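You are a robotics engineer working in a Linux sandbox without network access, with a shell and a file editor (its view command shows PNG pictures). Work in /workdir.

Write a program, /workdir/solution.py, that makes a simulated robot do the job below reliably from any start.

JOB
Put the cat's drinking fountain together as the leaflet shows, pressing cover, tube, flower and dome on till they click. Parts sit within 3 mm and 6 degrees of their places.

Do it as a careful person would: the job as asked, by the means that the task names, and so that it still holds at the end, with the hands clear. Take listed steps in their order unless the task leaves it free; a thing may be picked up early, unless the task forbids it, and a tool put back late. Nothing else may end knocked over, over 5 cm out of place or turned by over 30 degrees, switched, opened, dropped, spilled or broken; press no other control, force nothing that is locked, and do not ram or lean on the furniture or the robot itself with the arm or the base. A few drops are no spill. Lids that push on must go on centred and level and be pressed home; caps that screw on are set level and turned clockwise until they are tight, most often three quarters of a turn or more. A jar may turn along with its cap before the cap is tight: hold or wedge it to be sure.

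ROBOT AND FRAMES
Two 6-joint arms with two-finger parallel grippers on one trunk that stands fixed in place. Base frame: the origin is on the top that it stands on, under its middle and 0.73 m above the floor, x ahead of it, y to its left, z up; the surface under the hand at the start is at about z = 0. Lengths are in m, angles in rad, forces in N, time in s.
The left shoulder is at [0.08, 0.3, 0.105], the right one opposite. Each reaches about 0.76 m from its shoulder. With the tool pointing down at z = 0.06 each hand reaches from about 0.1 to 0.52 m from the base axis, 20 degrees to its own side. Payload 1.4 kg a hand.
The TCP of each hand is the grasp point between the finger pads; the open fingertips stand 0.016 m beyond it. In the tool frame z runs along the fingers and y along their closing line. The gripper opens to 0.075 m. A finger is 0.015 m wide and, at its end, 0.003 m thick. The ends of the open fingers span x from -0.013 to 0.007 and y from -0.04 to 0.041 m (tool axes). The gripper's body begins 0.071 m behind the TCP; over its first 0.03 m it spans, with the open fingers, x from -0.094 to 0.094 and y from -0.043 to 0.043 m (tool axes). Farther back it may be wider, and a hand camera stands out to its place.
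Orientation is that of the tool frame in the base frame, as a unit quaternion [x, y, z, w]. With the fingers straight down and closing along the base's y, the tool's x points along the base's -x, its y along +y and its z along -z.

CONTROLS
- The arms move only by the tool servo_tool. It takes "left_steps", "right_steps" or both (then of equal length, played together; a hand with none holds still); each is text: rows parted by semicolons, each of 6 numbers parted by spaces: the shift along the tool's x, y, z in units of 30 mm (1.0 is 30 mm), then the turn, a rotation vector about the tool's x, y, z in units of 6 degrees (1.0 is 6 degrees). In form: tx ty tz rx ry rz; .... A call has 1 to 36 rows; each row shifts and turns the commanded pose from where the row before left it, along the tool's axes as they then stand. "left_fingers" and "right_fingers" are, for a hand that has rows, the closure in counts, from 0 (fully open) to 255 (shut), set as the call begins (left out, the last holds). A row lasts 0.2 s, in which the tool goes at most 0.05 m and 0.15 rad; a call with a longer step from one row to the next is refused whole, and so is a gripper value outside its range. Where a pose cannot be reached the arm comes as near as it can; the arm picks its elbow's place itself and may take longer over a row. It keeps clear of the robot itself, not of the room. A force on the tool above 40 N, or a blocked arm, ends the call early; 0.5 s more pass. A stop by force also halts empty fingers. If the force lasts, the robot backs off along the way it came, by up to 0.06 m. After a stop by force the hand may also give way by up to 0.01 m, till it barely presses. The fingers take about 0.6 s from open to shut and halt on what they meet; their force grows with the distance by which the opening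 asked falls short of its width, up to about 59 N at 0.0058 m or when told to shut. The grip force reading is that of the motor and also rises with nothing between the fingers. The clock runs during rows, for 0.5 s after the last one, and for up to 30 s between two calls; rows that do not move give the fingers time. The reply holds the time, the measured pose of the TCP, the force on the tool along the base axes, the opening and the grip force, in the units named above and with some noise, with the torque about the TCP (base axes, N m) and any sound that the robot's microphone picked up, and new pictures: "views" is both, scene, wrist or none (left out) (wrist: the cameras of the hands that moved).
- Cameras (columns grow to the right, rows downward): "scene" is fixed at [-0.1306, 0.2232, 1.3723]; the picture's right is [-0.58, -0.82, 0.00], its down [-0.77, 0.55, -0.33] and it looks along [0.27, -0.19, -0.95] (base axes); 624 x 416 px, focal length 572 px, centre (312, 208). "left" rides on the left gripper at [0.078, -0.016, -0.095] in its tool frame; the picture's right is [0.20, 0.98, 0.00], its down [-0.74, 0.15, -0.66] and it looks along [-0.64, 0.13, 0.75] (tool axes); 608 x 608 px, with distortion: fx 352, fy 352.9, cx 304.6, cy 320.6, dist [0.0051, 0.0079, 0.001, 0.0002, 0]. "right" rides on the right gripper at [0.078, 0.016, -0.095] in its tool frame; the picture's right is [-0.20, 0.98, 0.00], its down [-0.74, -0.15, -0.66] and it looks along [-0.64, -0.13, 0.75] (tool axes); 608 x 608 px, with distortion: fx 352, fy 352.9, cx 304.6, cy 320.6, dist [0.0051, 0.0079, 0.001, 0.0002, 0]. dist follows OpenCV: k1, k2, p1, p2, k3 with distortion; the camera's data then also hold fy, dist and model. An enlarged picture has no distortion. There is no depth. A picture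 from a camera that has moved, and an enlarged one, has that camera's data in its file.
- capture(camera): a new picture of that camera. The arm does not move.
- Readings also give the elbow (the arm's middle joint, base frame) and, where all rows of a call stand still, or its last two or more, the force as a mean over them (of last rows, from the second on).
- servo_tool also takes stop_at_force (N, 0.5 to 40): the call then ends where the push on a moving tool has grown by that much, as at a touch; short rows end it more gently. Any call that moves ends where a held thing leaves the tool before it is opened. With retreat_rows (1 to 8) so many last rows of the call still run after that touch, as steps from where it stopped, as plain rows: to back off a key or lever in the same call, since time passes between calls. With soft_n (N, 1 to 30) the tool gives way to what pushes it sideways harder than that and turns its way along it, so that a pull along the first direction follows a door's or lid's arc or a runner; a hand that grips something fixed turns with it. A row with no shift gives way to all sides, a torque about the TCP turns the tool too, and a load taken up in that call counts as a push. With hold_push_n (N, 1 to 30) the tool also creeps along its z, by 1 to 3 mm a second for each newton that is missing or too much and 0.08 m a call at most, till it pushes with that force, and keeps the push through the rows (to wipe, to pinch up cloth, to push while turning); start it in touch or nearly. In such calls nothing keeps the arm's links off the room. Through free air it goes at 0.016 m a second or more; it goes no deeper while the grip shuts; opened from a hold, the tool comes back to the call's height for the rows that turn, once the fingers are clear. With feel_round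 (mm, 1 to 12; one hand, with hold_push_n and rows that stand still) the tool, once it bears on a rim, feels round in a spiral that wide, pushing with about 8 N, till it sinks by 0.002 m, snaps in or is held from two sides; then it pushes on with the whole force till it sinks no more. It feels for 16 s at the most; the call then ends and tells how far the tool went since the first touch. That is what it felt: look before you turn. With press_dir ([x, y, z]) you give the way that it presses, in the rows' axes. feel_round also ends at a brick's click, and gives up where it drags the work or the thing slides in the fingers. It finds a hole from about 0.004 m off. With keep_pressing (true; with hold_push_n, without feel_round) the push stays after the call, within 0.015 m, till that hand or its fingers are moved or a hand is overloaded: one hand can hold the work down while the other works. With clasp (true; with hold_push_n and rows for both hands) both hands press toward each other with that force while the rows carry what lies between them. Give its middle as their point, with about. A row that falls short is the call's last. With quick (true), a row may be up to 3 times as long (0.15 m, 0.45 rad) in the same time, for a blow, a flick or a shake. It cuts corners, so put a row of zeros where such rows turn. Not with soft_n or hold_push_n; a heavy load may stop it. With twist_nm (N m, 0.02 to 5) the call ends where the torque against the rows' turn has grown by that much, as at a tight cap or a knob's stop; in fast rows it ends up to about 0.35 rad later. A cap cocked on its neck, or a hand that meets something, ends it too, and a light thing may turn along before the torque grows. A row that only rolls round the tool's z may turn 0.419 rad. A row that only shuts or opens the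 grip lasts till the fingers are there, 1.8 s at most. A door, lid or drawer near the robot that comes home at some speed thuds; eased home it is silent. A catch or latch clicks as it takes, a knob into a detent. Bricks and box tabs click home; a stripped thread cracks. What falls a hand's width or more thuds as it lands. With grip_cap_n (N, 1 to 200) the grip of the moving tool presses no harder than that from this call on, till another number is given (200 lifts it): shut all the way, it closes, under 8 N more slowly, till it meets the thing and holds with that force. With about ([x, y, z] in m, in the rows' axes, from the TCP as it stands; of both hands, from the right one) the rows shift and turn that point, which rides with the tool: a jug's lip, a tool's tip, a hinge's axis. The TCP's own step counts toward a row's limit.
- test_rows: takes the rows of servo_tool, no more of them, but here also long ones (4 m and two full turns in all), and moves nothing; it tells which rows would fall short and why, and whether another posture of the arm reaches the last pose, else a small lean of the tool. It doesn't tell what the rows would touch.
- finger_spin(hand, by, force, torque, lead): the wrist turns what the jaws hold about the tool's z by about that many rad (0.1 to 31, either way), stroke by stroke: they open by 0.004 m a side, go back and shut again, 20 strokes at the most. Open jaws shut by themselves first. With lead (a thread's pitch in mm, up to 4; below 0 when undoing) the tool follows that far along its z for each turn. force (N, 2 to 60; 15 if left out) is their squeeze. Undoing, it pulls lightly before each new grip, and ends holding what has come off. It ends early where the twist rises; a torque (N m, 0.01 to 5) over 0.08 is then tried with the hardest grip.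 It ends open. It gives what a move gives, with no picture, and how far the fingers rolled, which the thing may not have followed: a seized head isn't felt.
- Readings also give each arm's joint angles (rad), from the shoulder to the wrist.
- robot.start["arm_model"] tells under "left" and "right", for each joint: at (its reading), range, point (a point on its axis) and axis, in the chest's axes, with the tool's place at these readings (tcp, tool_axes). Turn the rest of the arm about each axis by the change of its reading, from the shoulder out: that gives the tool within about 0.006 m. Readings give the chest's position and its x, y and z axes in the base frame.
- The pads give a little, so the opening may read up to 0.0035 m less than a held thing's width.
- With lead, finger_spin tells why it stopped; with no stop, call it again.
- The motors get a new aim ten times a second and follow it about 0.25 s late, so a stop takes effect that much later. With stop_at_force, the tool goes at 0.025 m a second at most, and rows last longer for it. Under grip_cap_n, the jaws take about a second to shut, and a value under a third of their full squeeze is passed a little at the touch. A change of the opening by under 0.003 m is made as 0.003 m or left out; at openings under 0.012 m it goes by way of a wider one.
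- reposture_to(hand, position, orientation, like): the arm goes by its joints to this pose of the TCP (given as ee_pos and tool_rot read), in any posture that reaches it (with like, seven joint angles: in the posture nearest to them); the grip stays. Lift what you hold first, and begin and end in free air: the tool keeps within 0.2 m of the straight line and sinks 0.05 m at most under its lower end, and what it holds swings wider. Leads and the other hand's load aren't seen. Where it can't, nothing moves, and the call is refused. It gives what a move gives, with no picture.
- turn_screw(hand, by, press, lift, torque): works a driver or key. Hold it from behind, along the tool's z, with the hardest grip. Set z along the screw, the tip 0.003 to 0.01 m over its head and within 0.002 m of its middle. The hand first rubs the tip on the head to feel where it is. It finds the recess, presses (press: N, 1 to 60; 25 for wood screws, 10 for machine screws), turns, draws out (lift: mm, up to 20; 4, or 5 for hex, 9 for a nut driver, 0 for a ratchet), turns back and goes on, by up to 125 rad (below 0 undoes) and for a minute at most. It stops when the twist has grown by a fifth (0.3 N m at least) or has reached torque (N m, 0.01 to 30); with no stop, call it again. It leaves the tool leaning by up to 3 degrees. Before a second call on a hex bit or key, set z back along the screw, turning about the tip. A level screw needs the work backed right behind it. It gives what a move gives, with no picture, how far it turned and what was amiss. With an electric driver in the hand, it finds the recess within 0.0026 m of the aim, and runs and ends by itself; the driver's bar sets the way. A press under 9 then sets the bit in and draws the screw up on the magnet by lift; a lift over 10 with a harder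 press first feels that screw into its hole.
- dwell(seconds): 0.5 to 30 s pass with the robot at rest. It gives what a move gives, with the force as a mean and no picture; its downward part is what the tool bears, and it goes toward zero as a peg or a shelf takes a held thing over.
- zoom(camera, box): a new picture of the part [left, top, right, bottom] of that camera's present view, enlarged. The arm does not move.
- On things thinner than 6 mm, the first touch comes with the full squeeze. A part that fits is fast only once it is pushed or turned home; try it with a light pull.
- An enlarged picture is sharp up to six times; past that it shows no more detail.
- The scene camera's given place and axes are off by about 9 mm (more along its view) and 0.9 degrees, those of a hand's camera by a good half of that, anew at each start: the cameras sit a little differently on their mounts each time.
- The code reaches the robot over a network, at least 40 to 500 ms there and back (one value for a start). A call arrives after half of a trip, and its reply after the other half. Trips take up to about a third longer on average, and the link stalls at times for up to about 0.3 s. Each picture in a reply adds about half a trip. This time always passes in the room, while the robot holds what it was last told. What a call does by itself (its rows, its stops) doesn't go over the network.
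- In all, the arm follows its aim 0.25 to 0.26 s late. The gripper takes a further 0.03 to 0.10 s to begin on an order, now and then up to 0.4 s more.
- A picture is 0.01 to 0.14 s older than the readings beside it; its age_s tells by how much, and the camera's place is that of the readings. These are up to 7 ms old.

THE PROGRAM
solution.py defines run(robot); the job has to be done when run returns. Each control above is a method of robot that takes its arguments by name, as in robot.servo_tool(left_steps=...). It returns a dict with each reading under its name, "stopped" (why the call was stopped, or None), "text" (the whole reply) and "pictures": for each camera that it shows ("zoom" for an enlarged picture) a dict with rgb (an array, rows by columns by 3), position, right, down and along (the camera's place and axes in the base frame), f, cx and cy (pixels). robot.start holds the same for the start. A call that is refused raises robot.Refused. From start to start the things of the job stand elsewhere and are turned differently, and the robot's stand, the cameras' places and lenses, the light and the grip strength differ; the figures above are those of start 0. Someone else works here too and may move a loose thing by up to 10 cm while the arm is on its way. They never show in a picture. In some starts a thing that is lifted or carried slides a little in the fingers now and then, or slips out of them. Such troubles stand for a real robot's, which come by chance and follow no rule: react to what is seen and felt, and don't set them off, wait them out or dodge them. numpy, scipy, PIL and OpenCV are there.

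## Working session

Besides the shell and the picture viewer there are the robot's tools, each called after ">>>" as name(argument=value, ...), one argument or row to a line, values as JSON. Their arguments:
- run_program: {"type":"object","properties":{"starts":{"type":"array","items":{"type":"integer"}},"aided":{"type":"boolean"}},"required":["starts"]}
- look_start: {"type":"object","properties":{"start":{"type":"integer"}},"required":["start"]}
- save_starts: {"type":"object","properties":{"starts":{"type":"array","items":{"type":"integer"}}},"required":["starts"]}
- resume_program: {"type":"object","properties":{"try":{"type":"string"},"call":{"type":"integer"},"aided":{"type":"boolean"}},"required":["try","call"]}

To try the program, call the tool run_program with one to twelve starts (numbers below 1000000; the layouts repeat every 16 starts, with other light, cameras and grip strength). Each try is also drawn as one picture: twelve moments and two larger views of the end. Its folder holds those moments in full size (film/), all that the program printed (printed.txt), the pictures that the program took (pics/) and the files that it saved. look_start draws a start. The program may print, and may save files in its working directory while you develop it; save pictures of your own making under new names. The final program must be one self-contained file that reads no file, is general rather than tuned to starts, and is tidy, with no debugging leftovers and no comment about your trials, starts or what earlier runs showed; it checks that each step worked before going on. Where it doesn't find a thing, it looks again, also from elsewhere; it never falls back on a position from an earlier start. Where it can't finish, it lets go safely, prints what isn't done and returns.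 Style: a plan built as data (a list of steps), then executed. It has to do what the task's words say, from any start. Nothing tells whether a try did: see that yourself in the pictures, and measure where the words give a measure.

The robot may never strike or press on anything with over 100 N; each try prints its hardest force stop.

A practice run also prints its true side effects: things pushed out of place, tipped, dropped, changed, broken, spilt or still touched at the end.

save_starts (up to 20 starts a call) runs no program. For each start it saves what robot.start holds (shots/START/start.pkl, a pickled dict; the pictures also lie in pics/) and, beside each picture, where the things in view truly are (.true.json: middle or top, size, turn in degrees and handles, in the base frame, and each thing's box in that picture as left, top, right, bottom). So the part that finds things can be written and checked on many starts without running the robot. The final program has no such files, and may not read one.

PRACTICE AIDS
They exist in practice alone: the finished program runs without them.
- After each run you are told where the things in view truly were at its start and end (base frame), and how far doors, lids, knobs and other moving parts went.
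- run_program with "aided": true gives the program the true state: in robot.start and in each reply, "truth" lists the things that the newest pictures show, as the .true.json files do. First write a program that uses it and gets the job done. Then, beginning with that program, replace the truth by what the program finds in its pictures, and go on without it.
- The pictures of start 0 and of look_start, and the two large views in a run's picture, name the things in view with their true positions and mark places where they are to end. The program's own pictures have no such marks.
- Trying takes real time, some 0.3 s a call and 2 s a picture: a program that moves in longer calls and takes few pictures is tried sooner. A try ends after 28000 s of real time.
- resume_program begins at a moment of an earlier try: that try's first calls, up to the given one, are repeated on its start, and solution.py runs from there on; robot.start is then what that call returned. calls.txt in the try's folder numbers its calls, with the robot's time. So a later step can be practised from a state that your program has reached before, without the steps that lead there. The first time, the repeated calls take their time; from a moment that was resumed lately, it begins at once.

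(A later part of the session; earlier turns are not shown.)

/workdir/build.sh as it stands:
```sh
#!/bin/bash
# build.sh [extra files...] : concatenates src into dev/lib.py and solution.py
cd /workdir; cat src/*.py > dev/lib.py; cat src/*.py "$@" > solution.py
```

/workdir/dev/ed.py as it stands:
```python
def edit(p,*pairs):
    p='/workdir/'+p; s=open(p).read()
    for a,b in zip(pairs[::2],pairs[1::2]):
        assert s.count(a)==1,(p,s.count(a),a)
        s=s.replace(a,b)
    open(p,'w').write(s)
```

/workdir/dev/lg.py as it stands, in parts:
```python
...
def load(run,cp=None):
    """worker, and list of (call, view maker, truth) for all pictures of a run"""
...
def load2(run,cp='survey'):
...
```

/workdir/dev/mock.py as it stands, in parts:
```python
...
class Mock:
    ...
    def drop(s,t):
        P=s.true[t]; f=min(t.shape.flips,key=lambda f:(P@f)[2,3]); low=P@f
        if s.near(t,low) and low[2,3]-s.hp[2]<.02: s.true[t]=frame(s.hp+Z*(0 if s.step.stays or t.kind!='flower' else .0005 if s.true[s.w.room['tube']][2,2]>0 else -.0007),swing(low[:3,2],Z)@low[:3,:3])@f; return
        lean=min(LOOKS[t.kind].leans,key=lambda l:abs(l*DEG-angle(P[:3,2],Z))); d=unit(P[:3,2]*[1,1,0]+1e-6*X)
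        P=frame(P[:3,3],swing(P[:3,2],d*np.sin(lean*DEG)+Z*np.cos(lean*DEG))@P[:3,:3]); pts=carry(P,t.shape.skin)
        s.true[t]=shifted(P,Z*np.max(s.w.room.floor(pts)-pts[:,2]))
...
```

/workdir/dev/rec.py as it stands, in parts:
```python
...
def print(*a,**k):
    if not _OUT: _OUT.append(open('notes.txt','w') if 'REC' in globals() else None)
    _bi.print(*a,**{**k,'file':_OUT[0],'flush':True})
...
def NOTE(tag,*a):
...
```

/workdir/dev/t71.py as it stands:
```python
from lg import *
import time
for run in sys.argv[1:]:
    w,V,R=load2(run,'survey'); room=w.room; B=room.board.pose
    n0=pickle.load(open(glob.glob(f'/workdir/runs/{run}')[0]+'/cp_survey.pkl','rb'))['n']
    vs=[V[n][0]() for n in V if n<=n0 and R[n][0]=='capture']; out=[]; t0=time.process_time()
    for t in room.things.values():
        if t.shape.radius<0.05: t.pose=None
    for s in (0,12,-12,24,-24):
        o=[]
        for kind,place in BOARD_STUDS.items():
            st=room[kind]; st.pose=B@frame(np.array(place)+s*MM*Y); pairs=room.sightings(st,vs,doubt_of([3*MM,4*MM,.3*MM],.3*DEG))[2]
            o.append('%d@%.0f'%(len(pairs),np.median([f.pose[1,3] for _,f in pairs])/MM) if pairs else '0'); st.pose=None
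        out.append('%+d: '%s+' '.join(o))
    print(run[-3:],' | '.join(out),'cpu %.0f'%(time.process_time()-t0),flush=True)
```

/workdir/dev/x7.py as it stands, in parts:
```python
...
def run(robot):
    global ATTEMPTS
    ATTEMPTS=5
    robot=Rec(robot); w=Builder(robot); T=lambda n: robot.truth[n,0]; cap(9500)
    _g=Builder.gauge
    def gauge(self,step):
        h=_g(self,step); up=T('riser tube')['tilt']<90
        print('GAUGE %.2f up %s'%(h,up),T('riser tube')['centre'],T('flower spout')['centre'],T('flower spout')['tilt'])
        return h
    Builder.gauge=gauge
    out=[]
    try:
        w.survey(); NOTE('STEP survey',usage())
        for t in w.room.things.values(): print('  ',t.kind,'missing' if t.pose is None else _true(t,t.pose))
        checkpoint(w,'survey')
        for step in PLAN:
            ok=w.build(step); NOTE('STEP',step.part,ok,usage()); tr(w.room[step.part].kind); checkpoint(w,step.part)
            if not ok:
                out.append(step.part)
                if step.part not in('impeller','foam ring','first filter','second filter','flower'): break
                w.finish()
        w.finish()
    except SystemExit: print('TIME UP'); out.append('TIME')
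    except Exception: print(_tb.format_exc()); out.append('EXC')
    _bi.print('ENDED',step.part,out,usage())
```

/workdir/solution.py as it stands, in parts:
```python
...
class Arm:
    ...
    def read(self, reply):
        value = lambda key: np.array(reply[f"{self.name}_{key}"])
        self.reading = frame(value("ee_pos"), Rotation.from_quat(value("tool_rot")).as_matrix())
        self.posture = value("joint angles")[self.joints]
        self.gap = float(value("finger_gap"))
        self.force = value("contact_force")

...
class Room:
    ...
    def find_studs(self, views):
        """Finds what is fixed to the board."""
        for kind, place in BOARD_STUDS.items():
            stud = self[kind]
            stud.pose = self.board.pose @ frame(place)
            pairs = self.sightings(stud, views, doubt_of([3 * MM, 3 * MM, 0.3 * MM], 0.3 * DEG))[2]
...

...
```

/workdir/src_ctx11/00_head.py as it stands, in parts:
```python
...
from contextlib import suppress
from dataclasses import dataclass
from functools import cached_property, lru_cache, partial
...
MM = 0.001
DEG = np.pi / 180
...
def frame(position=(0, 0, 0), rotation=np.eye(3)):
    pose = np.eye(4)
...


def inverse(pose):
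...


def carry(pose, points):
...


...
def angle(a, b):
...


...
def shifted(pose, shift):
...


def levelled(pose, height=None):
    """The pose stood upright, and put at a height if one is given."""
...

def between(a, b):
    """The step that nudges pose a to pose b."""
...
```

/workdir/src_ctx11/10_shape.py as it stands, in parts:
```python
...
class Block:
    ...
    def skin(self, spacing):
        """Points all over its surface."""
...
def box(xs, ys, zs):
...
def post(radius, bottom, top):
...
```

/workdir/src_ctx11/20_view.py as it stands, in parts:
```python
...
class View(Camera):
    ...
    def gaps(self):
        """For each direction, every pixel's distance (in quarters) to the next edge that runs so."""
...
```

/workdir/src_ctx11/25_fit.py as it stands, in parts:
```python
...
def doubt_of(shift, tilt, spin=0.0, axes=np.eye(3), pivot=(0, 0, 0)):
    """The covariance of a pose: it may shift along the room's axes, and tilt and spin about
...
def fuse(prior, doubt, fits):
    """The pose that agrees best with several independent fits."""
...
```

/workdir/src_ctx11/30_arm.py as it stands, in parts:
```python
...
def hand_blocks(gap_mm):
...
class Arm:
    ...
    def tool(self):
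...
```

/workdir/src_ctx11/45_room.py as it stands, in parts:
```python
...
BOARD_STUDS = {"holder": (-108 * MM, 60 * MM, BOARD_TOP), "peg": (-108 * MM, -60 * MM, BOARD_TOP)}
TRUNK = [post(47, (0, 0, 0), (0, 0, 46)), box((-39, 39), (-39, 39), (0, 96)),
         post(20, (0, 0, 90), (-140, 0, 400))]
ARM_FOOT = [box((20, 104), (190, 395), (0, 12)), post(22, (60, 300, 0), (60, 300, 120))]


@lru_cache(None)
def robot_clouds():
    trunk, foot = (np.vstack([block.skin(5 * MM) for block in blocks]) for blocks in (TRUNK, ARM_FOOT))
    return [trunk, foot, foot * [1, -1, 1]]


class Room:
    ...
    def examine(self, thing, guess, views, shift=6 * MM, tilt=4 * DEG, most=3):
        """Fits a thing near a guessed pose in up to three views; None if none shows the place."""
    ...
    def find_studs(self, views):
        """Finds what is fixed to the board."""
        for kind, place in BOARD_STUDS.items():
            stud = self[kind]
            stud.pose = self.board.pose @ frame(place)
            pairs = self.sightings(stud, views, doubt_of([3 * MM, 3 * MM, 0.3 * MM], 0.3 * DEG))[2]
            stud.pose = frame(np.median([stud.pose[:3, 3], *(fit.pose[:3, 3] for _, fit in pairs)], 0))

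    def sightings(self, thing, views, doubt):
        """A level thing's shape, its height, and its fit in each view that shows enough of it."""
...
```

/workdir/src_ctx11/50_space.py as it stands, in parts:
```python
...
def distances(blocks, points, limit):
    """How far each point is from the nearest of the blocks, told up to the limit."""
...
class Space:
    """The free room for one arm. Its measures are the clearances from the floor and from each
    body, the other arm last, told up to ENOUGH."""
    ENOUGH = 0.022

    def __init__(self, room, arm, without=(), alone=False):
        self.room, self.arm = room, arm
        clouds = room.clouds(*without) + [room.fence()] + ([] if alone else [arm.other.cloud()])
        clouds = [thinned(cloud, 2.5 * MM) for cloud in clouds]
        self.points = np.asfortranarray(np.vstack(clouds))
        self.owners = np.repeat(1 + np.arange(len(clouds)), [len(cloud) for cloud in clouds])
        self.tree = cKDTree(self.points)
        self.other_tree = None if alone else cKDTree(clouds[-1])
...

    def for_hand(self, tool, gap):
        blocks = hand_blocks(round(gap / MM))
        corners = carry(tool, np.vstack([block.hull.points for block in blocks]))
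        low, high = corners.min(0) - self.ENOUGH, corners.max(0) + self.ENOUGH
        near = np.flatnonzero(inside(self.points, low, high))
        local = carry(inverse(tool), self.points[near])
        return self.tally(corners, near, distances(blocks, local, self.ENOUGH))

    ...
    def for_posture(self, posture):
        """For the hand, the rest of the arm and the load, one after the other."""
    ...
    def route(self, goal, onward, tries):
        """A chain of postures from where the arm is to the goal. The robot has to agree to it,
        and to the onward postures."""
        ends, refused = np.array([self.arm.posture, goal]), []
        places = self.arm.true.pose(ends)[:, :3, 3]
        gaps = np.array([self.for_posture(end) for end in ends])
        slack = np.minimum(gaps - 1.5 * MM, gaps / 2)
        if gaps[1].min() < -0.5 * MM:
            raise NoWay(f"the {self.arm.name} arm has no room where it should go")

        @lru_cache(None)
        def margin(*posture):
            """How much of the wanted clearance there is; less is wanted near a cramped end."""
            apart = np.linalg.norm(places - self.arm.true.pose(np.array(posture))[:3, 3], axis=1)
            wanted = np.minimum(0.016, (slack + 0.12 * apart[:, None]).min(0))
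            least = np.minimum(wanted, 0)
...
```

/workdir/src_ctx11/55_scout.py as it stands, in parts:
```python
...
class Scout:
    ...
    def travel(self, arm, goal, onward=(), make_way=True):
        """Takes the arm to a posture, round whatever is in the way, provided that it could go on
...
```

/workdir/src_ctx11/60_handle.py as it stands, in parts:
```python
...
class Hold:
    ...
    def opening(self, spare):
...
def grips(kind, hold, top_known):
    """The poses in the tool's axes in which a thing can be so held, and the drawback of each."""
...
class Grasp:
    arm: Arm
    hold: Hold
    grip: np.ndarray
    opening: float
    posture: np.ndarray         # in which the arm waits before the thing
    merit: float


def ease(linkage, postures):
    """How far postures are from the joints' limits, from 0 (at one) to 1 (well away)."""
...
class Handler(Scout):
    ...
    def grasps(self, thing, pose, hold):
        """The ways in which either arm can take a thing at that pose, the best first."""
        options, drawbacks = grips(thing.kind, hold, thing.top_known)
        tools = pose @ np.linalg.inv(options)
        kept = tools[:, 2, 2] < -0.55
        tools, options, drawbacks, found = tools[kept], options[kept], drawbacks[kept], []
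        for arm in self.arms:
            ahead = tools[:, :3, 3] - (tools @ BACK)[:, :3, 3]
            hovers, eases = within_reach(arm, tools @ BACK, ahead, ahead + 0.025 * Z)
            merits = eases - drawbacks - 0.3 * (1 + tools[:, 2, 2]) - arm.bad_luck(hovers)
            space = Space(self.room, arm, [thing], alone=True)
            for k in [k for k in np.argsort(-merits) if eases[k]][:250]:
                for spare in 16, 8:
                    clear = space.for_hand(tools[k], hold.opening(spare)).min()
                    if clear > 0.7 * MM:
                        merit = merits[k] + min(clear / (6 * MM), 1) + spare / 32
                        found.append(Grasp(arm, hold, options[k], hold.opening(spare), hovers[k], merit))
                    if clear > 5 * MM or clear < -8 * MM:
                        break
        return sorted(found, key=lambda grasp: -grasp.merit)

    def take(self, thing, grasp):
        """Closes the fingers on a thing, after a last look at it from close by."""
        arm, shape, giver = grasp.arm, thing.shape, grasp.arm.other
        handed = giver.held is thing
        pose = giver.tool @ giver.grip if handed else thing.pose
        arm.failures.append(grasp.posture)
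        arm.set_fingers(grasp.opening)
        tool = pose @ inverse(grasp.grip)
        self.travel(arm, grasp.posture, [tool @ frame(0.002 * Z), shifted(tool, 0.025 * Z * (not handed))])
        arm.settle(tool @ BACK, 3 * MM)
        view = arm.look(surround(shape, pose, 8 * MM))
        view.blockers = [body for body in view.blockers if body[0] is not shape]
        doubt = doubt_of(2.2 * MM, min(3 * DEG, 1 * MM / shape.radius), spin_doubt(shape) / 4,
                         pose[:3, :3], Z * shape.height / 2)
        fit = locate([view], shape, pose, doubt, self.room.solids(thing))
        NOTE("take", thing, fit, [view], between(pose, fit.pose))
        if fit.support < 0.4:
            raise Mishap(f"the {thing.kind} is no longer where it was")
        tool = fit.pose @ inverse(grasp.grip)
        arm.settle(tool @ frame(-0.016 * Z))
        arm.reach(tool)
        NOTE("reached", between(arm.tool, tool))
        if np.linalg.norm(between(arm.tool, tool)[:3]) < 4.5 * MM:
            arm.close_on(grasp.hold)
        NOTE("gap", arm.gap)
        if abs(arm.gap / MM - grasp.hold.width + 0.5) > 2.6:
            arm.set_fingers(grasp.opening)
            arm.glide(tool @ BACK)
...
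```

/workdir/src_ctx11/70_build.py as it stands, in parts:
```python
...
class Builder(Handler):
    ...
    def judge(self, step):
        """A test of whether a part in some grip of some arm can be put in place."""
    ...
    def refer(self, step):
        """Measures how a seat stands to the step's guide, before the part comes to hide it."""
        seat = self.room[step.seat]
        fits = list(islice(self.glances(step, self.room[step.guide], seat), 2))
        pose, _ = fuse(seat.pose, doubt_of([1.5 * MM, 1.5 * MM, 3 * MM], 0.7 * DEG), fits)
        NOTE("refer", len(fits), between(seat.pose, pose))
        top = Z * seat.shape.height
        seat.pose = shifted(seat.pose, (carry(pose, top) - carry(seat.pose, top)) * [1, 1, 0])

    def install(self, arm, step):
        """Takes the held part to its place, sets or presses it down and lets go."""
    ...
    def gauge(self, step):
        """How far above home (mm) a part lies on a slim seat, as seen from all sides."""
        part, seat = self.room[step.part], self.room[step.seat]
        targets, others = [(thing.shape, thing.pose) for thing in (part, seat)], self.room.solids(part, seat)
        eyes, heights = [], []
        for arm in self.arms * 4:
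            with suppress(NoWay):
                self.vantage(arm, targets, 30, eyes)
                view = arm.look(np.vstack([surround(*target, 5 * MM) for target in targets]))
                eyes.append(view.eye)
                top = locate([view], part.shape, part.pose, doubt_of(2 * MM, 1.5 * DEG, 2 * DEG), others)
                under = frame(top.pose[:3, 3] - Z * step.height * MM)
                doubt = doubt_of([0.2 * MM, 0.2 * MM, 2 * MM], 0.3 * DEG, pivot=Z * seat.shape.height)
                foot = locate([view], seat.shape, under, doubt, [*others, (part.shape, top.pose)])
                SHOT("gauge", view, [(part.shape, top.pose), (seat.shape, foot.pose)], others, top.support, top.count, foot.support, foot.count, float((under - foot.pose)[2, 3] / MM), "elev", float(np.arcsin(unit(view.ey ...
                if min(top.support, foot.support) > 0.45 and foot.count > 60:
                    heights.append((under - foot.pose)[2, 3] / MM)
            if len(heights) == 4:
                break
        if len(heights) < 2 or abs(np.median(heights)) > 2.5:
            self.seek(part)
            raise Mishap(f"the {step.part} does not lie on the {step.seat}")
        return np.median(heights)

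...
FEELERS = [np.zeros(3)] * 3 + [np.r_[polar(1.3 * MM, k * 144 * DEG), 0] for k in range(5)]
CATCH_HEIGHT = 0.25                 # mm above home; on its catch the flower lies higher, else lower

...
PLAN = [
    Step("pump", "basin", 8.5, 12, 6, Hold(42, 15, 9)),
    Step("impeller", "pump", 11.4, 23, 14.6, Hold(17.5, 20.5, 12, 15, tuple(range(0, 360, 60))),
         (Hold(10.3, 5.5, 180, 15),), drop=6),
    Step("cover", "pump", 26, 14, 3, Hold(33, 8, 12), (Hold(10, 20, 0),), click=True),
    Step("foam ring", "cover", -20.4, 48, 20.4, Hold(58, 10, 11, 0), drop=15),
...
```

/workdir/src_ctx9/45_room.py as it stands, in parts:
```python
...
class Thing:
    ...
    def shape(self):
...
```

```bash
cd /workdir; cat > /tmp/e1.py <<'E'
import sys; sys.path.insert(0,'dev')
from ed import edit
edit('src/70_build.py',
'''        for arm in self.arms * 4:
            with suppress(NoWay):''','''        for arm in self.arms * 5:
            with suppress(NoWay):''',
'''            if len(heights) == 4:
                break
        if len(heights) < 2 or abs(np.median(heights)) > 2.5:''',
'''            if len(heights) in (4, 6, 8) and abs(np.median(heights) - CATCH_HEIGHT) > 0.3:
                break
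        if len(heights) < 2 or abs(np.median(heights) - CATCH_HEIGHT) > 2.3:''',
'CATCH_HEIGHT = 0.25 ','CATCH_HEIGHT = 0.9  ',
'''        pose, _ = fuse(seat.pose, doubt_of([1.5 * MM, 1.5 * MM, 3 * MM], 0.7 * DEG), fits)
        NOTE("refer", len(fits), between(seat.pose, pose))
        top = Z * seat.shape.height
''','''        top = Z * seat.shape.height
        pose, _ = fuse(seat.pose, doubt_of([0.8 * MM, 0.8 * MM, 0.4 * MM], 0.4 * DEG, pivot=top), fits)
        NOTE("refer", len(fits), between(seat.pose, pose))
''')
edit('src/45_room.py',
'''ARM_FOOT = [box((20, 104), (190, 395), (0, 12)), post(22, (60, 300, 0), (60, 300, 120))]


@lru_cache(None)
def robot_clouds():
    trunk, foot = (np.vstack([block.skin(5 * MM) for block in blocks]) for blocks in (TRUNK, ARM_FOOT))
    return [trunk, foot, foot * [1, -1, 1]]
''','''ARM_FOOT = box((20, 104), (190, 395), (0, 12))
ARM_COLUMN = box((15, 100), (260, 340), (0, 120))       # generous, as the shoulder turns within it


@lru_cache(None)
def robot_clouds():
    column, foot = ARM_COLUMN.skin(5 * MM), ARM_FOOT.skin(5 * MM)
    return [np.vstack([column, column * [1, -1, 1]]), foot, foot * [1, -1, 1],
            np.vstack([block.skin(5 * MM) for block in TRUNK])]
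''',
'''        """Finds what is fixed to the board."""
        for kind, place in BOARD_STUDS.items():
            stud = self[kind]
            stud.pose = self.board.pose @ frame(place)
            pairs = self.sightings(stud, views, doubt_of([3 * MM, 3 * MM, 0.3 * MM], 0.3 * DEG))[2]
            stud.pose = frame(np.median([stud.pose[:3, 3], *(fit.pose[:3, 3] for _, fit in pairs)], 0))
''','''        """Finds what is fixed to the board, and by that where the board lies along its length."""
        def places(kind, shift):
            self[kind].pose = self.board.pose @ frame(BOARD_STUDS[kind] + shift * MM * Y)
            pairs = self.sightings(self[kind], views, doubt_of([3 * MM, 4 * MM, 0.3 * MM], 0.3 * DEG))[2]
            return [self[kind].pose[:3, 3], *(fit.pose[:3, 3] for _, fit in pairs)]

        best = []
        for shift in 0, 12, -12, 24, -24:
            best = max(best, [places(kind, shift) for kind in BOARD_STUDS], key=lambda pair: sum(map(len, pair)))
            if sum(map(len, best)) > 11:
                break
        for kind, found in zip(BOARD_STUDS, best):
            self[kind].pose = frame(np.median(found, 0))
        aside = carry(inverse(self.board.pose), self["peg"].pose[:3, 3]) - BOARD_STUDS["peg"]
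        self.board.pose = self.board.pose @ frame(aside * Y)
''')
E
python /tmp/e1.py; sed -n 1,30p dev/geo.py | head -20; ./build.sh dev/rec.py dev/x7.py; cd dev; python t71.py 041_start138 041_start129 041_start130 041_start132 041_start133 041_start134 041_start135 041_start136 041_start139 041_start141 041_start142 041_start143
```

```text
from lib import *
from mont import *
import pickle,time
def bar(x0,x1,w,a=0):
    p=np.array([[x0,-w/2],[x1,-w/2],[x1,w/2],[x0,w/2]]); c,s=np.cos(a),np.sin(a); return p@np.array([[c,s],[-s,c]])
P={}
P['cordless pump']=(dict(R=21,h=24.5,rc=12.7,ri=10.2,H=29,hf=24.5,r1=7,r2=5.5,h2=23),lambda p:Shape([(0,0),(p['R'],0),(p['R'],p['h']),(p['rc'],p['h']),(p['rc'],p['H']),(p['ri'],p['H']),(p['ri'],p['hf']),(p['r1'],p['hf']),(p['r2'],p['h2']),(p['r2'],10),(0,10)],faint=(9,)),['R'])
P['impeller']=(dict(rm=5,h1=14,h2=15.2,R=9,H=24.5,rh=3,w=1.2,Rv=9),lambda p:Shape([(0,0),(p['rm'],0),(p['rm'],p['h1']),(p['R'],p['h1']),(p['R'],p['h2']),(p['rh'],p['h2']),(p['rh'],p['H']),(0,p['H'])],faint=(5,),slabs=[(bar(p['rh'],p['Rv'],p['w'],k*np.pi/3),p['h2'],p['H']) for k in range(6)],fold=6),['R'])
P['foam ring']=(dict(R=29,r=21.5,H=19),lambda p:Shape([(p['r'],0),(p['R'],0),(p['R'],p['H']),(p['r'],p['H'])]),['R'])
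P['impeller cover']=(dict(R=16.5,h1=14,r2=15.5,h2=15,rn=4.8,h3=22.5,rt=4,H=24,rd=3),lambda p:Shape([(0,0),(p['R'],0),(p['R'],p['h1']),(p['r2'],p['h2']),(p['rn'],p['h2']),(p['rn'],p['h3']),(p['rt'],p['H']),(p['rd'],p['H']),(0,p['H'])],faint=(5,)),['R'])
P['riser tube']=(dict(R=8,r=5,H=58),lambda p:Shape([(p['r'],0),(p['R'],0),(p['R'],p['H']),(p['r'],p['H'])]),['R'])
P['flower dome']=(dict(R=16,h1=10,r2=13,h2=14.5,r3=7,h3=17.3,H=18),lambda p:Shape([(0,0),(p['R'],0),(p['R'],p['h1']),(p['r2'],p['h2']),(p['r3'],p['h3']),(0,p['H'])],faint=(3,4)),['R'])
P['filter dish']=(dict(R=83.5,h1=9,h2=12,ri=72,hf=2.5,rh=16.5,H=25,r=8.5,ro=74,w=3,hd=11),lambda p:Shape([(p['r'],0),(p['ro'],0),(p['ro'],p['h1']),(p['R'],p['h1']),(p['R'],p['h2']),(p['ri'],p['h2']),(p['ri'],p['hf']),(p['rh'],p['hf']),(p['rh'],p['H']),(p['r'],p['H'])],slabs=[(bar(p['rh'],p['ri'],p['w'],a),p['hf'],p['hd']) for a in (np.pi/2,-np.pi/2)],fold=2),['R'])
P['drinking plate']=(dict(R=90,h1=7,h2=10,rh=14,H=24,r=8.5,hh=10),lambda p:Shape([(p['r'],p['h1']),(p['R'],p['h1']),(p['R'],p['h2']),(p['rh'],p['hh']),(p['rh'],p['H']),(p['r'],p['H'])]),['R'])
P['fountain basin']=(dict(R=90,H=76,ri=86,hl=62,rl=78,hf=4,ro=26,hr=8,rr=22.5,rb=88,rc=74,hc=7),lambda p:Shape([(0,0),(p['rb'],0),(p['R'],2),(p['R'],p['H']),(p['ri'],p['H']),(p['ri'],p['hl']),(p['rl'],p['hl']),(p['rl'],p['hc']),(p['rc'],p['hf']),(p['ro'],p['hf']),(p['ro'],p['hr']),(p['rr'],p['hr']),(p['rr'],p['hf']),(0,p['hf'])],faint=(2,)),['R'])
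P['holder']=(dict(R=13,H=10,r1=6.3,r=5.3,h=9),lambda p:Shape([(p['r'],0),(p['R'],0),(p['R'],p['H']),(p['r1'],p['H']),(p['r'],p['h'])]),['R'])
P['peg']=(dict(R=4.3,h=12.5,r=3.5,H=14),lambda p:Shape([(0,0),(p['R'],0),(p['R'],p['h']),(p['r'],p['H']),(0,p['H'])],faint=(2,)),['H'])
P['flower spout']=(dict(R=13,H=26,r=5,hp=14,r0=8),lambda p:Shape([(p['r'],0),(p['R'],0),(p['R'],p['H']),(p['r'],p['H'])]),['R'])
def campose(p): return frame(p['position'],Rotation.from_matrix(np.c_[p['right'],p['down'],p['along']]).as_matrix())
def draw(v,items,gain=1.5,scale=1):
138 +0: 3@42 3@-74 | +12: 3@42 8@-76 | -12: 0 0 | +24: 3@42 8@-76 | -24: 0 0 cpu 6
129 +0: 5@44 10@-76 | +12: 4@44 9@-76 | -12: 5@44 9@-76 | +24: 2@44 2@-76 | -24: 1@42 1@-79 cpu 10
130 +0: 3@43 8@-76 | +12: 4@43 7@-76 | -12: 3@43 8@-76 | +24: 1@45 0 | -24: 1@42 0 cpu 6
132 +0: 6@45 8@-75 | +12: 7@45 8@-75 | -12: 6@45 8@-75 | +24: 4@45 2@-75 | -24: 1@44 0 cpu 7
133 +0: 5@43 10@-77 | +12: 5@43 10@-77 | -12: 6@43 10@-77 | +24: 1@44 1@-78 | -24: 0 2@-79 cpu 8
134 +0: 8@44 9@-75 | +12: 7@45 8@-75 | -12: 7@45 9@-75 | +24: 2@46 2@-71 | -24: 3@46 1@-72 cpu 8
135 +0: 6@44 8@-76 | +12: 6@44 8@-76 | -12: 6@44 8@-76 | +24: 5@45 2@-76 | -24: 0 1@-91 cpu 6
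136 +0: 5@45 8@-75 | +12: 5@45 7@-75 | -12: 5@45 10@-75 | +24: 2@71 1@-73 | -24: 0 1@-77 cpu 6
139 +0: 4@95 8@-25 | +12: 5@95 7@-25 | -12: 4@95 8@-25 | +24: 3@96 0 | -24: 0 0 cpu 8
141 +0: 6@45 9@-75 | +12: 5@45 8@-75 | -12: 6@45 9@-75 | +24: 1@45 2@-75 | -24: 0 1@-76 cpu 7
142 +0: 6@44 9@-76 | +12: 5@44 9@-76 | -12: 6@44 9@-76 | +24: 0 1@-47 | -24: 3@43 3@-77 cpu 7
143 +0: 5@94 8@-25 | +12: 5@94 8@-25 | -12: 5@94 7@-25 | +24: 2@95 4@-24 | -24: 1@94 0 cpu 6
```

```bash
cd /workdir; cat > /tmp/e2.py <<'E'
import sys; sys.path.insert(0,'dev')
from ed import edit
edit('src/50_space.py',
'''    """The free room for one arm. Its measures are the clearances from the floor and from each
    body, the other arm last, told up to ENOUGH."""
    ENOUGH = 0.022
''','''    """The free room for one arm. Its measures are the clearances from the floor and from each
    body, the arms' columns first and the other arm last, told up to ENOUGH."""
    ENOUGH = 0.022
''',
'''    def for_hand(self, tool, gap):
''','''    @staticmethod
    def least(gaps):
        """The least of the clearances. The robot itself judges how near a hand may come to a column."""
        return min(gaps[0], gaps[1] + 15 * MM, *gaps[2:])

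    def for_hand(self, tool, gap):
''',
'''        if gaps[1].min() < -0.5 * MM:''','''        if self.least(gaps[1]) < -0.5 * MM:''')
edit('src/60_handle.py',
'''    merit: float

''','''    merit: float
    righting: np.ndarray = field(default_factory=frame)     # how the closing fingers will turn the thing

''',
'''        """The ways in which either arm can take a thing at that pose, the best first."""
        options, drawbacks = grips(thing.kind, hold, thing.top_known)
''','''        """The ways in which either arm can take a thing at that pose, the best first. A tab that
        is a little tipped may be taken as if it were not, since the fingers will right it."""
        found = list(self.square_grasps(thing, pose, hold))
        if hold.width < 5 and 4 * DEG < angle(pose[:3, 2], Z) < 20 * DEG:
            tab = frame([hold.offset * MM, 0, hold.height * MM])
            righted = shifted(levelled(pose @ tab), 1.5 * MM * Z) @ inverse(tab)
            found += [replace(grasp, merit=grasp.merit - 0.6, righting=inverse(pose) @ righted)
                      for grasp in self.square_grasps(thing, righted, hold)]
        return sorted(found, key=lambda grasp: -grasp.merit)

    def square_grasps(self, thing, pose, hold):
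        options, drawbacks = grips(thing.kind, hold, thing.top_known)
''',
'''        tools, options, drawbacks, found = tools[kept], options[kept], drawbacks[kept], []
''','''        tools, options, drawbacks = tools[kept], options[kept], drawbacks[kept]
''',
'''                    clear = space.for_hand(tools[k], hold.opening(spare)).min()
                    if clear > 0.7 * MM:
                        merit = merits[k] + min(clear / (6 * MM), 1) + spare / 32
                        found.append(Grasp(arm, hold, options[k], hold.opening(spare), hovers[k], merit))
                    if clear > 5 * MM or clear < -8 * MM:
                        break
        return sorted(found, key=lambda grasp: -grasp.merit)
''','''                    gaps = space.for_hand(tools[k], hold.opening(spare))
                    if space.least(gaps) > 0.7 * MM:
                        merit = merits[k] + min(gaps.min() / (6 * MM), 1) - (gaps.min() < 0) + spare / 32
                        yield Grasp(arm, hold, options[k], hold.opening(spare), hovers[k], merit)
                    if gaps.min() > 5 * MM or space.least(gaps) < -8 * MM:
                        break
''',
'''        tool = pose @ inverse(grasp.grip)
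        self.travel(''','''        tool = pose @ grasp.righting @ inverse(grasp.grip)
        self.travel(''',
'''        tool = fit.pose @ inverse(grasp.grip)
''','''        tool = fit.pose @ grasp.righting @ inverse(grasp.grip)
''')
edit('src/00_head.py','from dataclasses import dataclass','from dataclasses import dataclass, field, replace')
E
python /tmp/e2.py; ./build.sh dev/rec.py dev/x7.py; cd dev; cat > t72.py <<'E'
from lg import *
w,V,R=load2('041_start136','dish'); room=w.room
step=[s for s in PLAN if s.part=='first filter'][0]; th=room['first filter']
vs=[V[n][0]() for n in sorted(V) if 927<n<=934]; th.pose=room.examine(th,th.pose,vs,3*MM,3*DEG).pose
suits=w.judge(step); hold=step.hold
for g in w.grasps(th,th.pose,step.hold)[:24]:
    arm=g.arm; tool=th.pose@g.righting@inverse(g.grip); sp=Space(room,arm,[th]); arm.gap=g.opening
    c=sp.for_hand(tool,g.opening)/MM; c2=sp.for_posture(g.posture)/MM; n=len(c)
    own=distances(hand_blocks(round(g.opening/MM)),carry(inverse(tool)@th.pose,th.shape.skin),.01).min()/MM
    print(arm.name,'%.2f'%g.merit,suits(arm,g.grip),g.opening,tool[:3,2].round(2).tolist(),tool[:3,0].round(1),'floor %.0f col %.0f fence %.0f own %.1f'%(c[0],c[1],c[-2],own),'hover col %.0f fence %.0f arm fence %.0f'%(c2[1],c2[n-2],c2[-2]))
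E
python t72.py
```

```text
right 0.41 False 0.02 [-0.01, 0.26, -0.97] [-0.   1.   0.3] floor 15 col 2 fence 9 own 0.0 hover col 20 fence 22 arm fence 22
right 0.22 False 0.02 [-0.01, 0.12, -0.99] [-0.   1.   0.1] floor 15 col 1 fence 10 own 0.0 hover col 12 fence 22 arm fence 22
right 0.16 False 0.012 [-0.01, 0.26, -0.97] [-0.   1.   0.3] floor 15 col 2 fence 12 own 0.1 hover col 21 fence 22 arm fence 22
right -0.03 False 0.012 [-0.01, 0.12, -0.99] [-0.   1.   0.1] floor 15 col 1 fence 13 own 0.6 hover col 14 fence 22 arm fence 22
right -0.19 False 0.02 [-0.01, 0.26, -0.97] [-0.   1.   0.3] floor 17 col 2 fence 11 own 0.7 hover col 20 fence 22 arm fence 22
right -0.40 False 0.02 [-0.01, 0.12, -0.99] [-0.   1.   0.1] floor 17 col 1 fence 12 own 1.2 hover col 12 fence 22 arm fence 22
right -0.44 False 0.012 [-0.01, 0.26, -0.97] [-0.   1.   0.3] floor 17 col 2 fence 13 own 1.8 hover col 21 fence 22 arm fence 22
right -0.50 False 0.02 [-0.02, 0.5, -0.87] [-0.   0.9  0.5] floor 15 col 4 fence 1 own 0.0 hover col 22 fence 1 arm fence -8
right -0.65 False 0.012 [-0.01, 0.12, -0.99] [-0.   1.   0.1] floor 17 col 1 fence 14 own 1.9 hover col 15 fence 22 arm fence 22
right -0.75 False 0.012 [-0.02, 0.5, -0.87] [-0.   0.9  0.5] floor 15 col 4 fence 1 own 0.7 hover col 22 fence 1 arm fence -8
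right -0.94 False 0.02 [0.0, 0.0, -1.0] [-0.  1. -0.] floor 16 col -1 fence 11 own 0.0 hover col 10 fence 22 arm fence 22
right -1.08 True 0.02 [0.01, -0.21, -0.98] [-0.   1.  -0.2] floor 15 col -4 fence 9 own 0.0 hover col 7 fence 22 arm fence 22
right -1.08 True 0.02 [0.01, -0.26, -0.97] [-0.   1.  -0.3] floor 15 col -5 fence 9 own 0.0 hover col 4 fence 22 arm fence 22
right -1.15 True 0.02 [0.01, -0.16, -0.99] [-0.   1.  -0.2] floor 15 col -4 fence 10 own 0.0 hover col 8 fence 22 arm fence 22
right -1.19 True 0.02 [0.0, -0.09, -1.0] [-0.   1.  -0.1] floor 16 col -4 fence 10 own 0.0 hover col 9 fence 22 arm fence 22
right -1.19 False 0.012 [0.0, 0.0, -1.0] [-0.  1. -0.] floor 16 col -1 fence 13 own 1.0 hover col 13 fence 22 arm fence 22
right -1.33 True 0.012 [0.01, -0.21, -0.98] [-0.   1.  -0.2] floor 15 col -4 fence 12 own 0.2 hover col 8 fence 22 arm fence 22
right -1.33 True 0.012 [0.01, -0.26, -0.97] [-0.   1.  -0.3] floor 15 col -5 fence 12 own 0.4 hover col 4 fence 22 arm fence 22
right -1.37 True 0.02 [0.01, -0.31, -0.95] [-0.   1.  -0.3] floor 14 col -5 fence 8 own 0.0 hover col 2 fence 22 arm fence 22
right -1.40 True 0.012 [0.01, -0.16, -0.99] [-0.   1.  -0.2] floor 15 col -4 fence 12 own 0.3 hover col 11 fence 22 arm fence 22
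right -1.44 True 0.012 [0.0, -0.09, -1.0] [-0.   1.  -0.1] floor 16 col -4 fence 13 own 0.6 hover col 12 fence 22 arm fence 22
right -1.57 False 0.02 [0.0, 0.0, -1.0] [-0.  1. -0.] floor 18 col -1 fence 13 own 1.6 hover col 10 fence 22 arm fence 22
right -1.61 True 0.02 [0.02, -0.36, -0.93] [-0.   0.9 -0.4] floor 14 col -5 fence 8 own 0.0 hover col 1 fence 22 arm fence 22
right -1.62 True 0.012 [0.01, -0.31, -0.95] [-0.   1.  -0.3] floor 14 col -5 fence 12 own 0.2 hover col 2 fence 22 arm fence 22
```

```bash
cd /workdir/dev; sed -i "s/else .0005 if s.true\[s.w.room\['tube'\]\]\[2,2\]>0 else -.0007/else .0016 if s.true[s.w.room['tube']][2,2]>0 else .0003/" mock.py; grep -c ".0016" mock.py; (H1=1 python mock.py 8 0 1 2 3 4 5 6 > /tmp/m1.txt 2>&1 &) ; H1=1 FLIP=1 timeout 570 python mock.py 8 7 9 10 11 12 13 14 15 > /tmp/m2.txt 2>&1; cut -c1-230 /tmp/m1.txt /tmp/m2.txt
```

```text
1
missing foam ring
8 pump 56 impe 54 cove 64 foam 212 tube 299 dish 62 firs 60 seco 119 plat 68 flow 71 dome 73 | t1147 n720 pics208 cpu69 (np.float64(-0.0024), 'tube', 415) [('d', -92, 24, 334), ('d', -155, 21, 296), ('p', 77, 32, 315), ('p', 155, 
0 pump 56 impe 56 cove 74 foam 223 tube 303 dish 65 firs 63 seco 64 plat 68 flow 72 dome 71 | t1124 n683 pics200 cpu78 (np.float64(-0.0016), 'pump', 16) [('d', 170, 30, 286), ('d', -119, 19, 298), ('p', 77, 31, 315), ('p', 152, 26
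1 pump 55 impe 52 cove 130 foam 222 tube 320 dish 65 firs 60 seco 67 plat 61 flow 76 dome 73 | t1189 n729 pics209 cpu70 (np.float64(-0.0026), 'tube', 320) [('d', -92, 24, 334), ('d', -155, 21, 296), ('p', 78, 31, 314), ('p', 152, 
2 pump 60 impe 62 cove 67 foam 198 tube 326 dish 61 firs 57 seco 75 plat 71 flow 71 dome 73 | t1131 n705 pics203 cpu78 (np.float64(-0.0023), 'tube', 424) [('d', -84, 27, 330), ('d', -169, 19, 292), ('p', 77, 31, 315), ('p', 152, 2
missing flower
3 pump 63 impe 64 cove 74 foam 208 tube 300 dish 71 firs 53 seco 108 plat 69 flow 70 dome 65 | t1154 n724 pics208 cpu65 (np.float64(-0.0024), 'tube', 421) [('d', 175, 23, 297), ('d', -114, 30, 293), ('p', 77, 32, 315), ('p', 151, 
4 pump 57 impe 63 cove 64 foam 214 tube 306 dish 67 firs 98 seco 107 plat 73 flow 68 dome 69 | t1195 n747 pics214 cpu65 (np.float64(-0.0023), 'tube', 290) [('d', 170, 30, 286), ('d', -113, 20, 311), ('p', 77, 31, 315), ('p', 152, 
5 pump 64 impe 57 cove 63 foam 208 tube 274 dish 70 firs 60 seco 70 plat 65 flow 71 dome 75 | t1085 n688 pics201 cpu48 (np.float64(-0.002), 'tube', 406) [('d', 175, 23, 297), ('d', -114, 30, 293), ('p', 78, 31, 315), ('p', 152, 26
6 pump 63 impe 65 cove 67 foam 203 tube 313 dish 68 firs 60 seco 66 plat 65 flow 71 dome 69 | t1119 n705 pics204 cpu50 (np.float64(-0.0025), 'tube', 425) [('d', -92, 24, 335), ('d', -155, 21, 297), ('p', 78, 31, 315), ('p', 152, 2
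missing foam ring
8 pump 56 impe 54 cove 64 foam 212 tube 272 dish 65 firs 58 seco 114 plat 69 flow 71 dome 71 | t1116 n704 pics205 cpu65 (np.float64(-0.0018), 'pump', 16) [('d', 175, 23, 296), ('d', -114, 30, 292), ('p', 77, 32, 315), ('p', 151, 2
missing cover
7 pump 56 impe 83 cove 110 foam 198 tube 289 dish 69 firs 66 seco 116 plat 66 flow 74 dome 71 | t1205 n754 pics215 cpu88 (np.float64(-0.002), 'tube', 445) [('d', 175, 23, 297), ('d', -114, 30, 293), ('p', 77, 31, 315), ('p', 152, 
9 pump 56 impe 56 cove 73 foam 206 tube 298 dish 64 firs 65 seco 67 plat 71 flow 70 dome 77 | t1113 n694 pics201 cpu76 (np.float64(-0.002), 'tube', 412) [('d', -84, 27, 330), ('d', -169, 19, 292), ('p', 77, 31, 315), ('p', 152, 26
missing flower
10 pump 54 impe 54 cove 75 foam 193 tube 320 dish 67 firs 60 seco 65 plat 61 flow 70 dome 74 | t1102 n689 pics203 cpu64 (np.float64(-0.0021), 'tube', 287) [('d', -92, 24, 334), ('d', -155, 21, 296), ('p', 77, 32, 314), ('p', 151, 
11 pump 57 impe 52 cove 66 foam 196 tube 296 dish 63 firs 58 seco 62 plat 59 flow 75 dome 77 | t1071 n689 pics201 cpu57 (np.float64(-0.0018), 'plate', 571) [('d', -78, 32, 341), ('d', -157, 12, 342), ('p', 81, 32, 335), ('p', 178,
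12 pump 58 impe 96 cove 76 foam 225 tube 328 dish 62 firs 63 seco 67 plat 64 flow 71 dome 69 | t1190 n726 pics207 cpu61 (np.float64(-0.0025), 'tube', 445) [('d', -84, 27, 330), ('d', -169, 19, 293), ('p', 77, 31, 315), ('p', 152, 
13 pump 74 impe 62 cove 75 foam 201 tube 284 dish 62 firs 69 seco 68 plat 69 flow 74 dome 80 | t1127 n696 pics200 cpu49 (np.float64(-0.0023), 'tube', 294) [('d', -92, 24, 335), ('d', -155, 21, 297), ('p', 77, 32, 315), ('p', 151, 
14 pump 53 impe 52 cove 71 foam 211 tube 315 dish 62 firs 63 seco 65 plat 63 flow 76 dome 72 | t1113 n703 pics204 cpu50 (np.float64(-0.0024), 'tube', 422) [('d', -92, 24, 335), ('d', -169, 19, 292), ('p', 78, 31, 314), ('p', 152, 
15 pump 66 impe 53 cove 72 foam 223 tube 300 dish 66 firs 62 seco 63 plat 60 flow 75 dome 70 | t1120 n693 pics201 cpu45 (np.float64(-0.0021), 'tube', 295) [('d', -93, 24, 312), ('d', -166, 20, 288), ('p', 81, 32, 335), ('p', 178, 
```

```bash
cd /workdir; grep -n "slipped\|no longer where\|nowhere" runs/03[89]_*/notes.txt runs/041_*/notes.txt | cut -c6-120; cd dev; cat > t76.py <<'E'
import glob,pickle,numpy as np,re
np.set_printoptions(precision=3,suppress=True,linewidth=170)
for d in sorted(glob.glob('/workdir/runs/03[89]_*')+glob.glob('/workdir/runs/041_*')):
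    last=None; grip={}
    try: f=open(d+'/log.pks','rb')
    except: continue
    while True:
        try: n,name,kw,r=pickle.load(f)
        except Exception: break
        if name=='servo_tool':
            for s in 'left','right':
                if kw.get(s+'_fingers')==255: grip[s]=(r['time'],np.array(r[s+'_ee_pos']))
            if 'left the tool' in str(r.get('stopped')):
                s='left' if 'left_steps' in kw else 'right'
                print(d[-12:],n,s,'gap',r[s+'_finger_gap'],'at',np.array(r[s+'_ee_pos']),'gripped %.0f s before at'%(r['time']-grip[s][0]),grip[s][1],r.get('heard'))
E
python t76.py
```

```text
038_start103/notes.txt:211:dome: the dome is no longer where it was
038_start104/notes.txt:201:dome: the dome is no longer where it was
038_start104/notes.txt:207:dome: the dome is no longer where it was
038_start99/notes.txt:105:foam ring: the foam ring has slipped out of the fingers
038_start99/notes.txt:118:foam ring: the foam ring is no longer where it was
038_start99/notes.txt:123:foam ring: the foam ring is no longer where it was
039_start122/notes.txt:72:cover: the cover is no longer where it was
039_start122/notes.txt:171:tube: the tube is no longer where it was
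041_start132/notes.txt:338:dish: the dish has slipped out of the fingers
041_start136/notes.txt:305:tube: the tube has slipped out of the fingers
041_start138/notes.txt:86:cover: the cover is no longer where it was
041_start141/notes.txt:305:first filter: the filter is no longer where it was
041_start142/notes.txt:350:plate: the plate has slipped out of the fingers
041_start143/notes.txt:19:pump: the pump is no longer where it was
038_start101 188 right gap 0.0542 at [ 0.174 -0.133  0.035] gripped 41 s before at [ 0.373 -0.013  0.066] None
038_start101 213 right gap 0.0542 at [ 0.173 -0.133  0.034] gripped 87 s before at [ 0.373 -0.013  0.066] None
038_start101 243 left gap 0.0559 at [ 0.186 -0.123  0.035] gripped 269 s before at [0.174 0.114 0.037] None
/038_start96 220 right gap 0.056 at [ 0.15  -0.212  0.027] gripped 233 s before at [ 0.133 -0.069  0.041] NoneTraceback (most recent call last):
  File "/workdir/dev/t76.py", line 15, in <module>
    print(d[-12:],n,s,'gap',r[s+'_finger_gap'],'at',np.array(r[s+'_ee_pos']),'gripped %.0f s before at'%(r['time']-grip[s][0]),grip[s][1],r.get('heard'))
                                                                                                                   ~~~~^^^
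KeyError: 'right'
```

```bash
cd /workdir; for r in 041_start132:338 041_start136:305 041_start142:350; do f=runs/${r%:*}/notes.txt; n=${r#*:}; sed -n "$((n-4)),$((n+7))p" $f | grep -v " test " | cut -c1-170; echo; done; cd dev; cat > t76.py <<'E'
import glob,pickle,numpy as np,re,sys
np.set_printoptions(precision=3,suppress=True,linewidth=170)
for d in sorted(glob.glob('/workdir/runs/'+sys.argv[1])):
    last=None; grip={}
    try: f=open(d+'/log.pks','rb')
    except: continue
    while True:
        try: n,name,kw,r=pickle.load(f)
        except Exception: break
        if name=='servo_tool':
            for s in 'left','right':
                if kw.get(s+'_fingers',0)>0: grip[s]=(r['time'],np.array(r[s+'_ee_pos']))
            if 'left the tool' in str(r.get('stopped')):
                s='left' if 'left_steps' in kw else 'right'
                print(d[-12:],n,s,'gap',r[s+'_finger_gap'],'at',np.array(r[s+'_ee_pos']),'gripped %.0f s before at'%(r['time']-grip[s][0]),grip[s][1],r.get('heard'))
E
python t76.py '039*'; python t76.py '041*'
```

```text
#625 t1020 take dish sup 0.76 n582 err[ 2.4 -0.7  0.7] tilt 0.2/0 pic 157 [ 0.9  0.3 -0.9 -0.4  0.3  0. ]
#630 t1028 reached [ 0.8  0.6  2.  -0.1 -0.2 -0.1]
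#631 t1031 gap 0.0372
#633 t1035   !! stopped in row 3 (left hand): the held thing left the tool; the commanded pose is now the measured one None
dish: the dish has slipped out of the fingers
#639 t1042 inspect tube sup 0.72 n193 err[ 1.1 -0.1  0.7] tilt 0.1/0 pic 158
#639 t1042 fountain [ 1.1 -2.1  0. ]
#651 t1062 suspect dish sup 0.82 n682 err[-1.3  0.2 -0.1] tilt 0.2/0 pic
#657 t1077 inspect dish sup 0.71 n508 err[3.  1.  1.3] tilt 0.0/0 pic 159
#662 t1088 take dish sup 0.77 n571 err[ 3.  -0.5  0.7] tilt 0.2/0 pic 160 [ 0.1 -1.5 -0.6  0.  -0.2 -0.3]
#668 t1098 reached [ 0.1 -1.2  1.7 -0.1 -0.2 -0.2]
#669 t1101 gap 0.0372

#598 t1106 gap 0.015
#600 t1108 grip tube sup 0.85 n141 err[-0.8 -0.9  2. ] tilt 89.7/90 pic 64 [-1.   0.1  2.1 -0.2 -1.8  0.4]
#600 t1108 meeting [0.01, 0.07, 2.31, 1.14, 0.43, 1.11] [0.92, -0.19, 2.1, 0.37, 0.98, -1.61] 3.4567
#602 t1115   !! stopped in row 14 (left hand): the held thing left the tool; the commanded pose is now the measured one thud
tube: the tube has slipped out of the fingers
#608 t1124 inspect cover sup 0.75 n340 err[-1.1  1.3  1.5] tilt 0.1/0 pic 65
#608 t1124 fountain [-0.5  0.4  0. ]
#620 t1139 suspect tube sup 0.79 n227 err[-0.4  0.8  2.7] tilt 89.9/90 pic
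#626 t1154 inspect tube sup 0.83 n212 err[-1.6  1.3  2.2] tilt 89.9/90 pic 66

#688 t1119 take plate sup 0.70 n140 err[ 0.5 -0.6  0.6] tilt 0.4/0 pic 152 [-0.4  1.4 -0.7  0.4  0.4 -0. ]
#694 t1129 reached [-0.3 -0.1  1.1 -0.  -0.2  0. ]
#695 t1132 gap 0.0333
#697 t1135   !! stopped in row 3 (right hand): the held thing left the tool; the commanded pose is now the measured one None
plate: the plate has slipped out of the fingers
#703 t1144 inspect basin sup 0.57 n265 err[ 1.6 -0.6 -0.6] tilt 0.6/0 pic 153
#703 t1144 fountain [ 0.8  2.1 -0. ]
#704 t1144 compare r pic 154 0.72/43 0.58/224 [-0.1 -2.3  0.1] [ 0.8 -0.1 -0.7 -0.3  0.3 -0. ]
#705 t1144 compare l pic 155 0.81/148 0.58/265 [ 1.9  1.6 -0.1] [ 0.5  2.3  1.3 -1.   0.2 -0. ]
#705 t1144 refer 2 [ 0.1  0.3 -0.2 -0.5  0.2 -0. ]
#717 t1161 suspect plate sup 0.84 n212 err[ 0.2 -1.8  1.1] tilt 0.2/0 pic
#723 t1168 inspect plate sup 0.76 n195 err[-1.4 -1.1  0.6] tilt 0.6/0 pic 156

039_start115 267 right gap 0.0559 at [ 0.242 -0.178  0.03 ] gripped 0 s before at [ 0.242 -0.178  0.03 ] None
039_start119 253 right gap 0.0559 at [ 0.211 -0.208  0.03 ] gripped 0 s before at [ 0.211 -0.208  0.03 ] None
039_start127 230 right gap 0.0559 at [0.095 0.15  0.029] gripped 0 s before at [0.095 0.15  0.029] None
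041_start130 222 right gap 0.0544 at [ 0.219 -0.147  0.033] gripped 0 s before at [ 0.219 -0.147  0.033] None
041_start132 633 left gap 0.0004 at [0.396 0.195 0.064] gripped 4 s before at [0.394 0.196 0.037] None
041_start133 240 right gap 0.056 at [ 0.173 -0.135  0.034] gripped 0 s before at [ 0.173 -0.135  0.034] None
041_start134 234 right gap 0.056 at [ 0.22  -0.152  0.03 ] gripped 0 s before at [ 0.22  -0.152  0.03 ] None
041_start136 602 left gap 0.0 at [0.097 0.152 0.082] gripped 9 s before at [0.137 0.185 0.022] thud
041_start141 255 right gap 0.0561 at [ 0.183 -0.168  0.031] gripped 0 s before at [ 0.183 -0.168  0.031] None
041_start142 229 left gap 0.0544 at [ 0.132 -0.116  0.035] gripped 0 s before at [ 0.132 -0.116  0.035] None
041_start142 697 right gap 0.0041 at [ 0.366 -0.24   0.064] gripped 4 s before at [ 0.365 -0.241  0.037] None
041_start143 340 left gap 0.056 at [0.091 0.141 0.026] gripped 0 s before at [0.091 0.141 0.026] None
```

```bash
cd /workdir; sed -i 's/cap(9500)/cap(10000)/' dev/x7.py; ./build.sh dev/rec.py dev/x7.py; python -c "import ast;ast.parse(open('solution.py').read())"; cd dev; cat > t77.py <<'E'
from lg import *
for run in sys.argv[1:]:
    w,V,R=load2(run,'survey'); room=w.room
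    n0=pickle.load(open(glob.glob(f'/workdir/runs/{run}')[0]+'/cp_survey.pkl','rb'))['n']
    vs=[V[n][0]() for n in V if n<=n0 and R[n][0]=='capture']
    for t in room.things.values():
        if t.shape.radius<0.05: t.pose=None
    room.find_studs(vs); print(run,room.board.pose[:3,3]/MM,room['peg'].pose[:3,3]/MM,room['holder'].pose[:3,3]/MM)
E
python t77.py 041_start138 041_start139 041_start136
```

```text
041_start138 [328.1 -15.6  -0. ] [221.5 -75.9   9.1] [220.   42.3   9.1]
041_start139 [327.5  35.2   0. ] [222.5 -25.3   9.1] [222.8  94.6   9.4]
041_start136 [327.8 -14.7  -0. ] [220.9 -75.1   9.1] [221.2  45.1   9.3]
```

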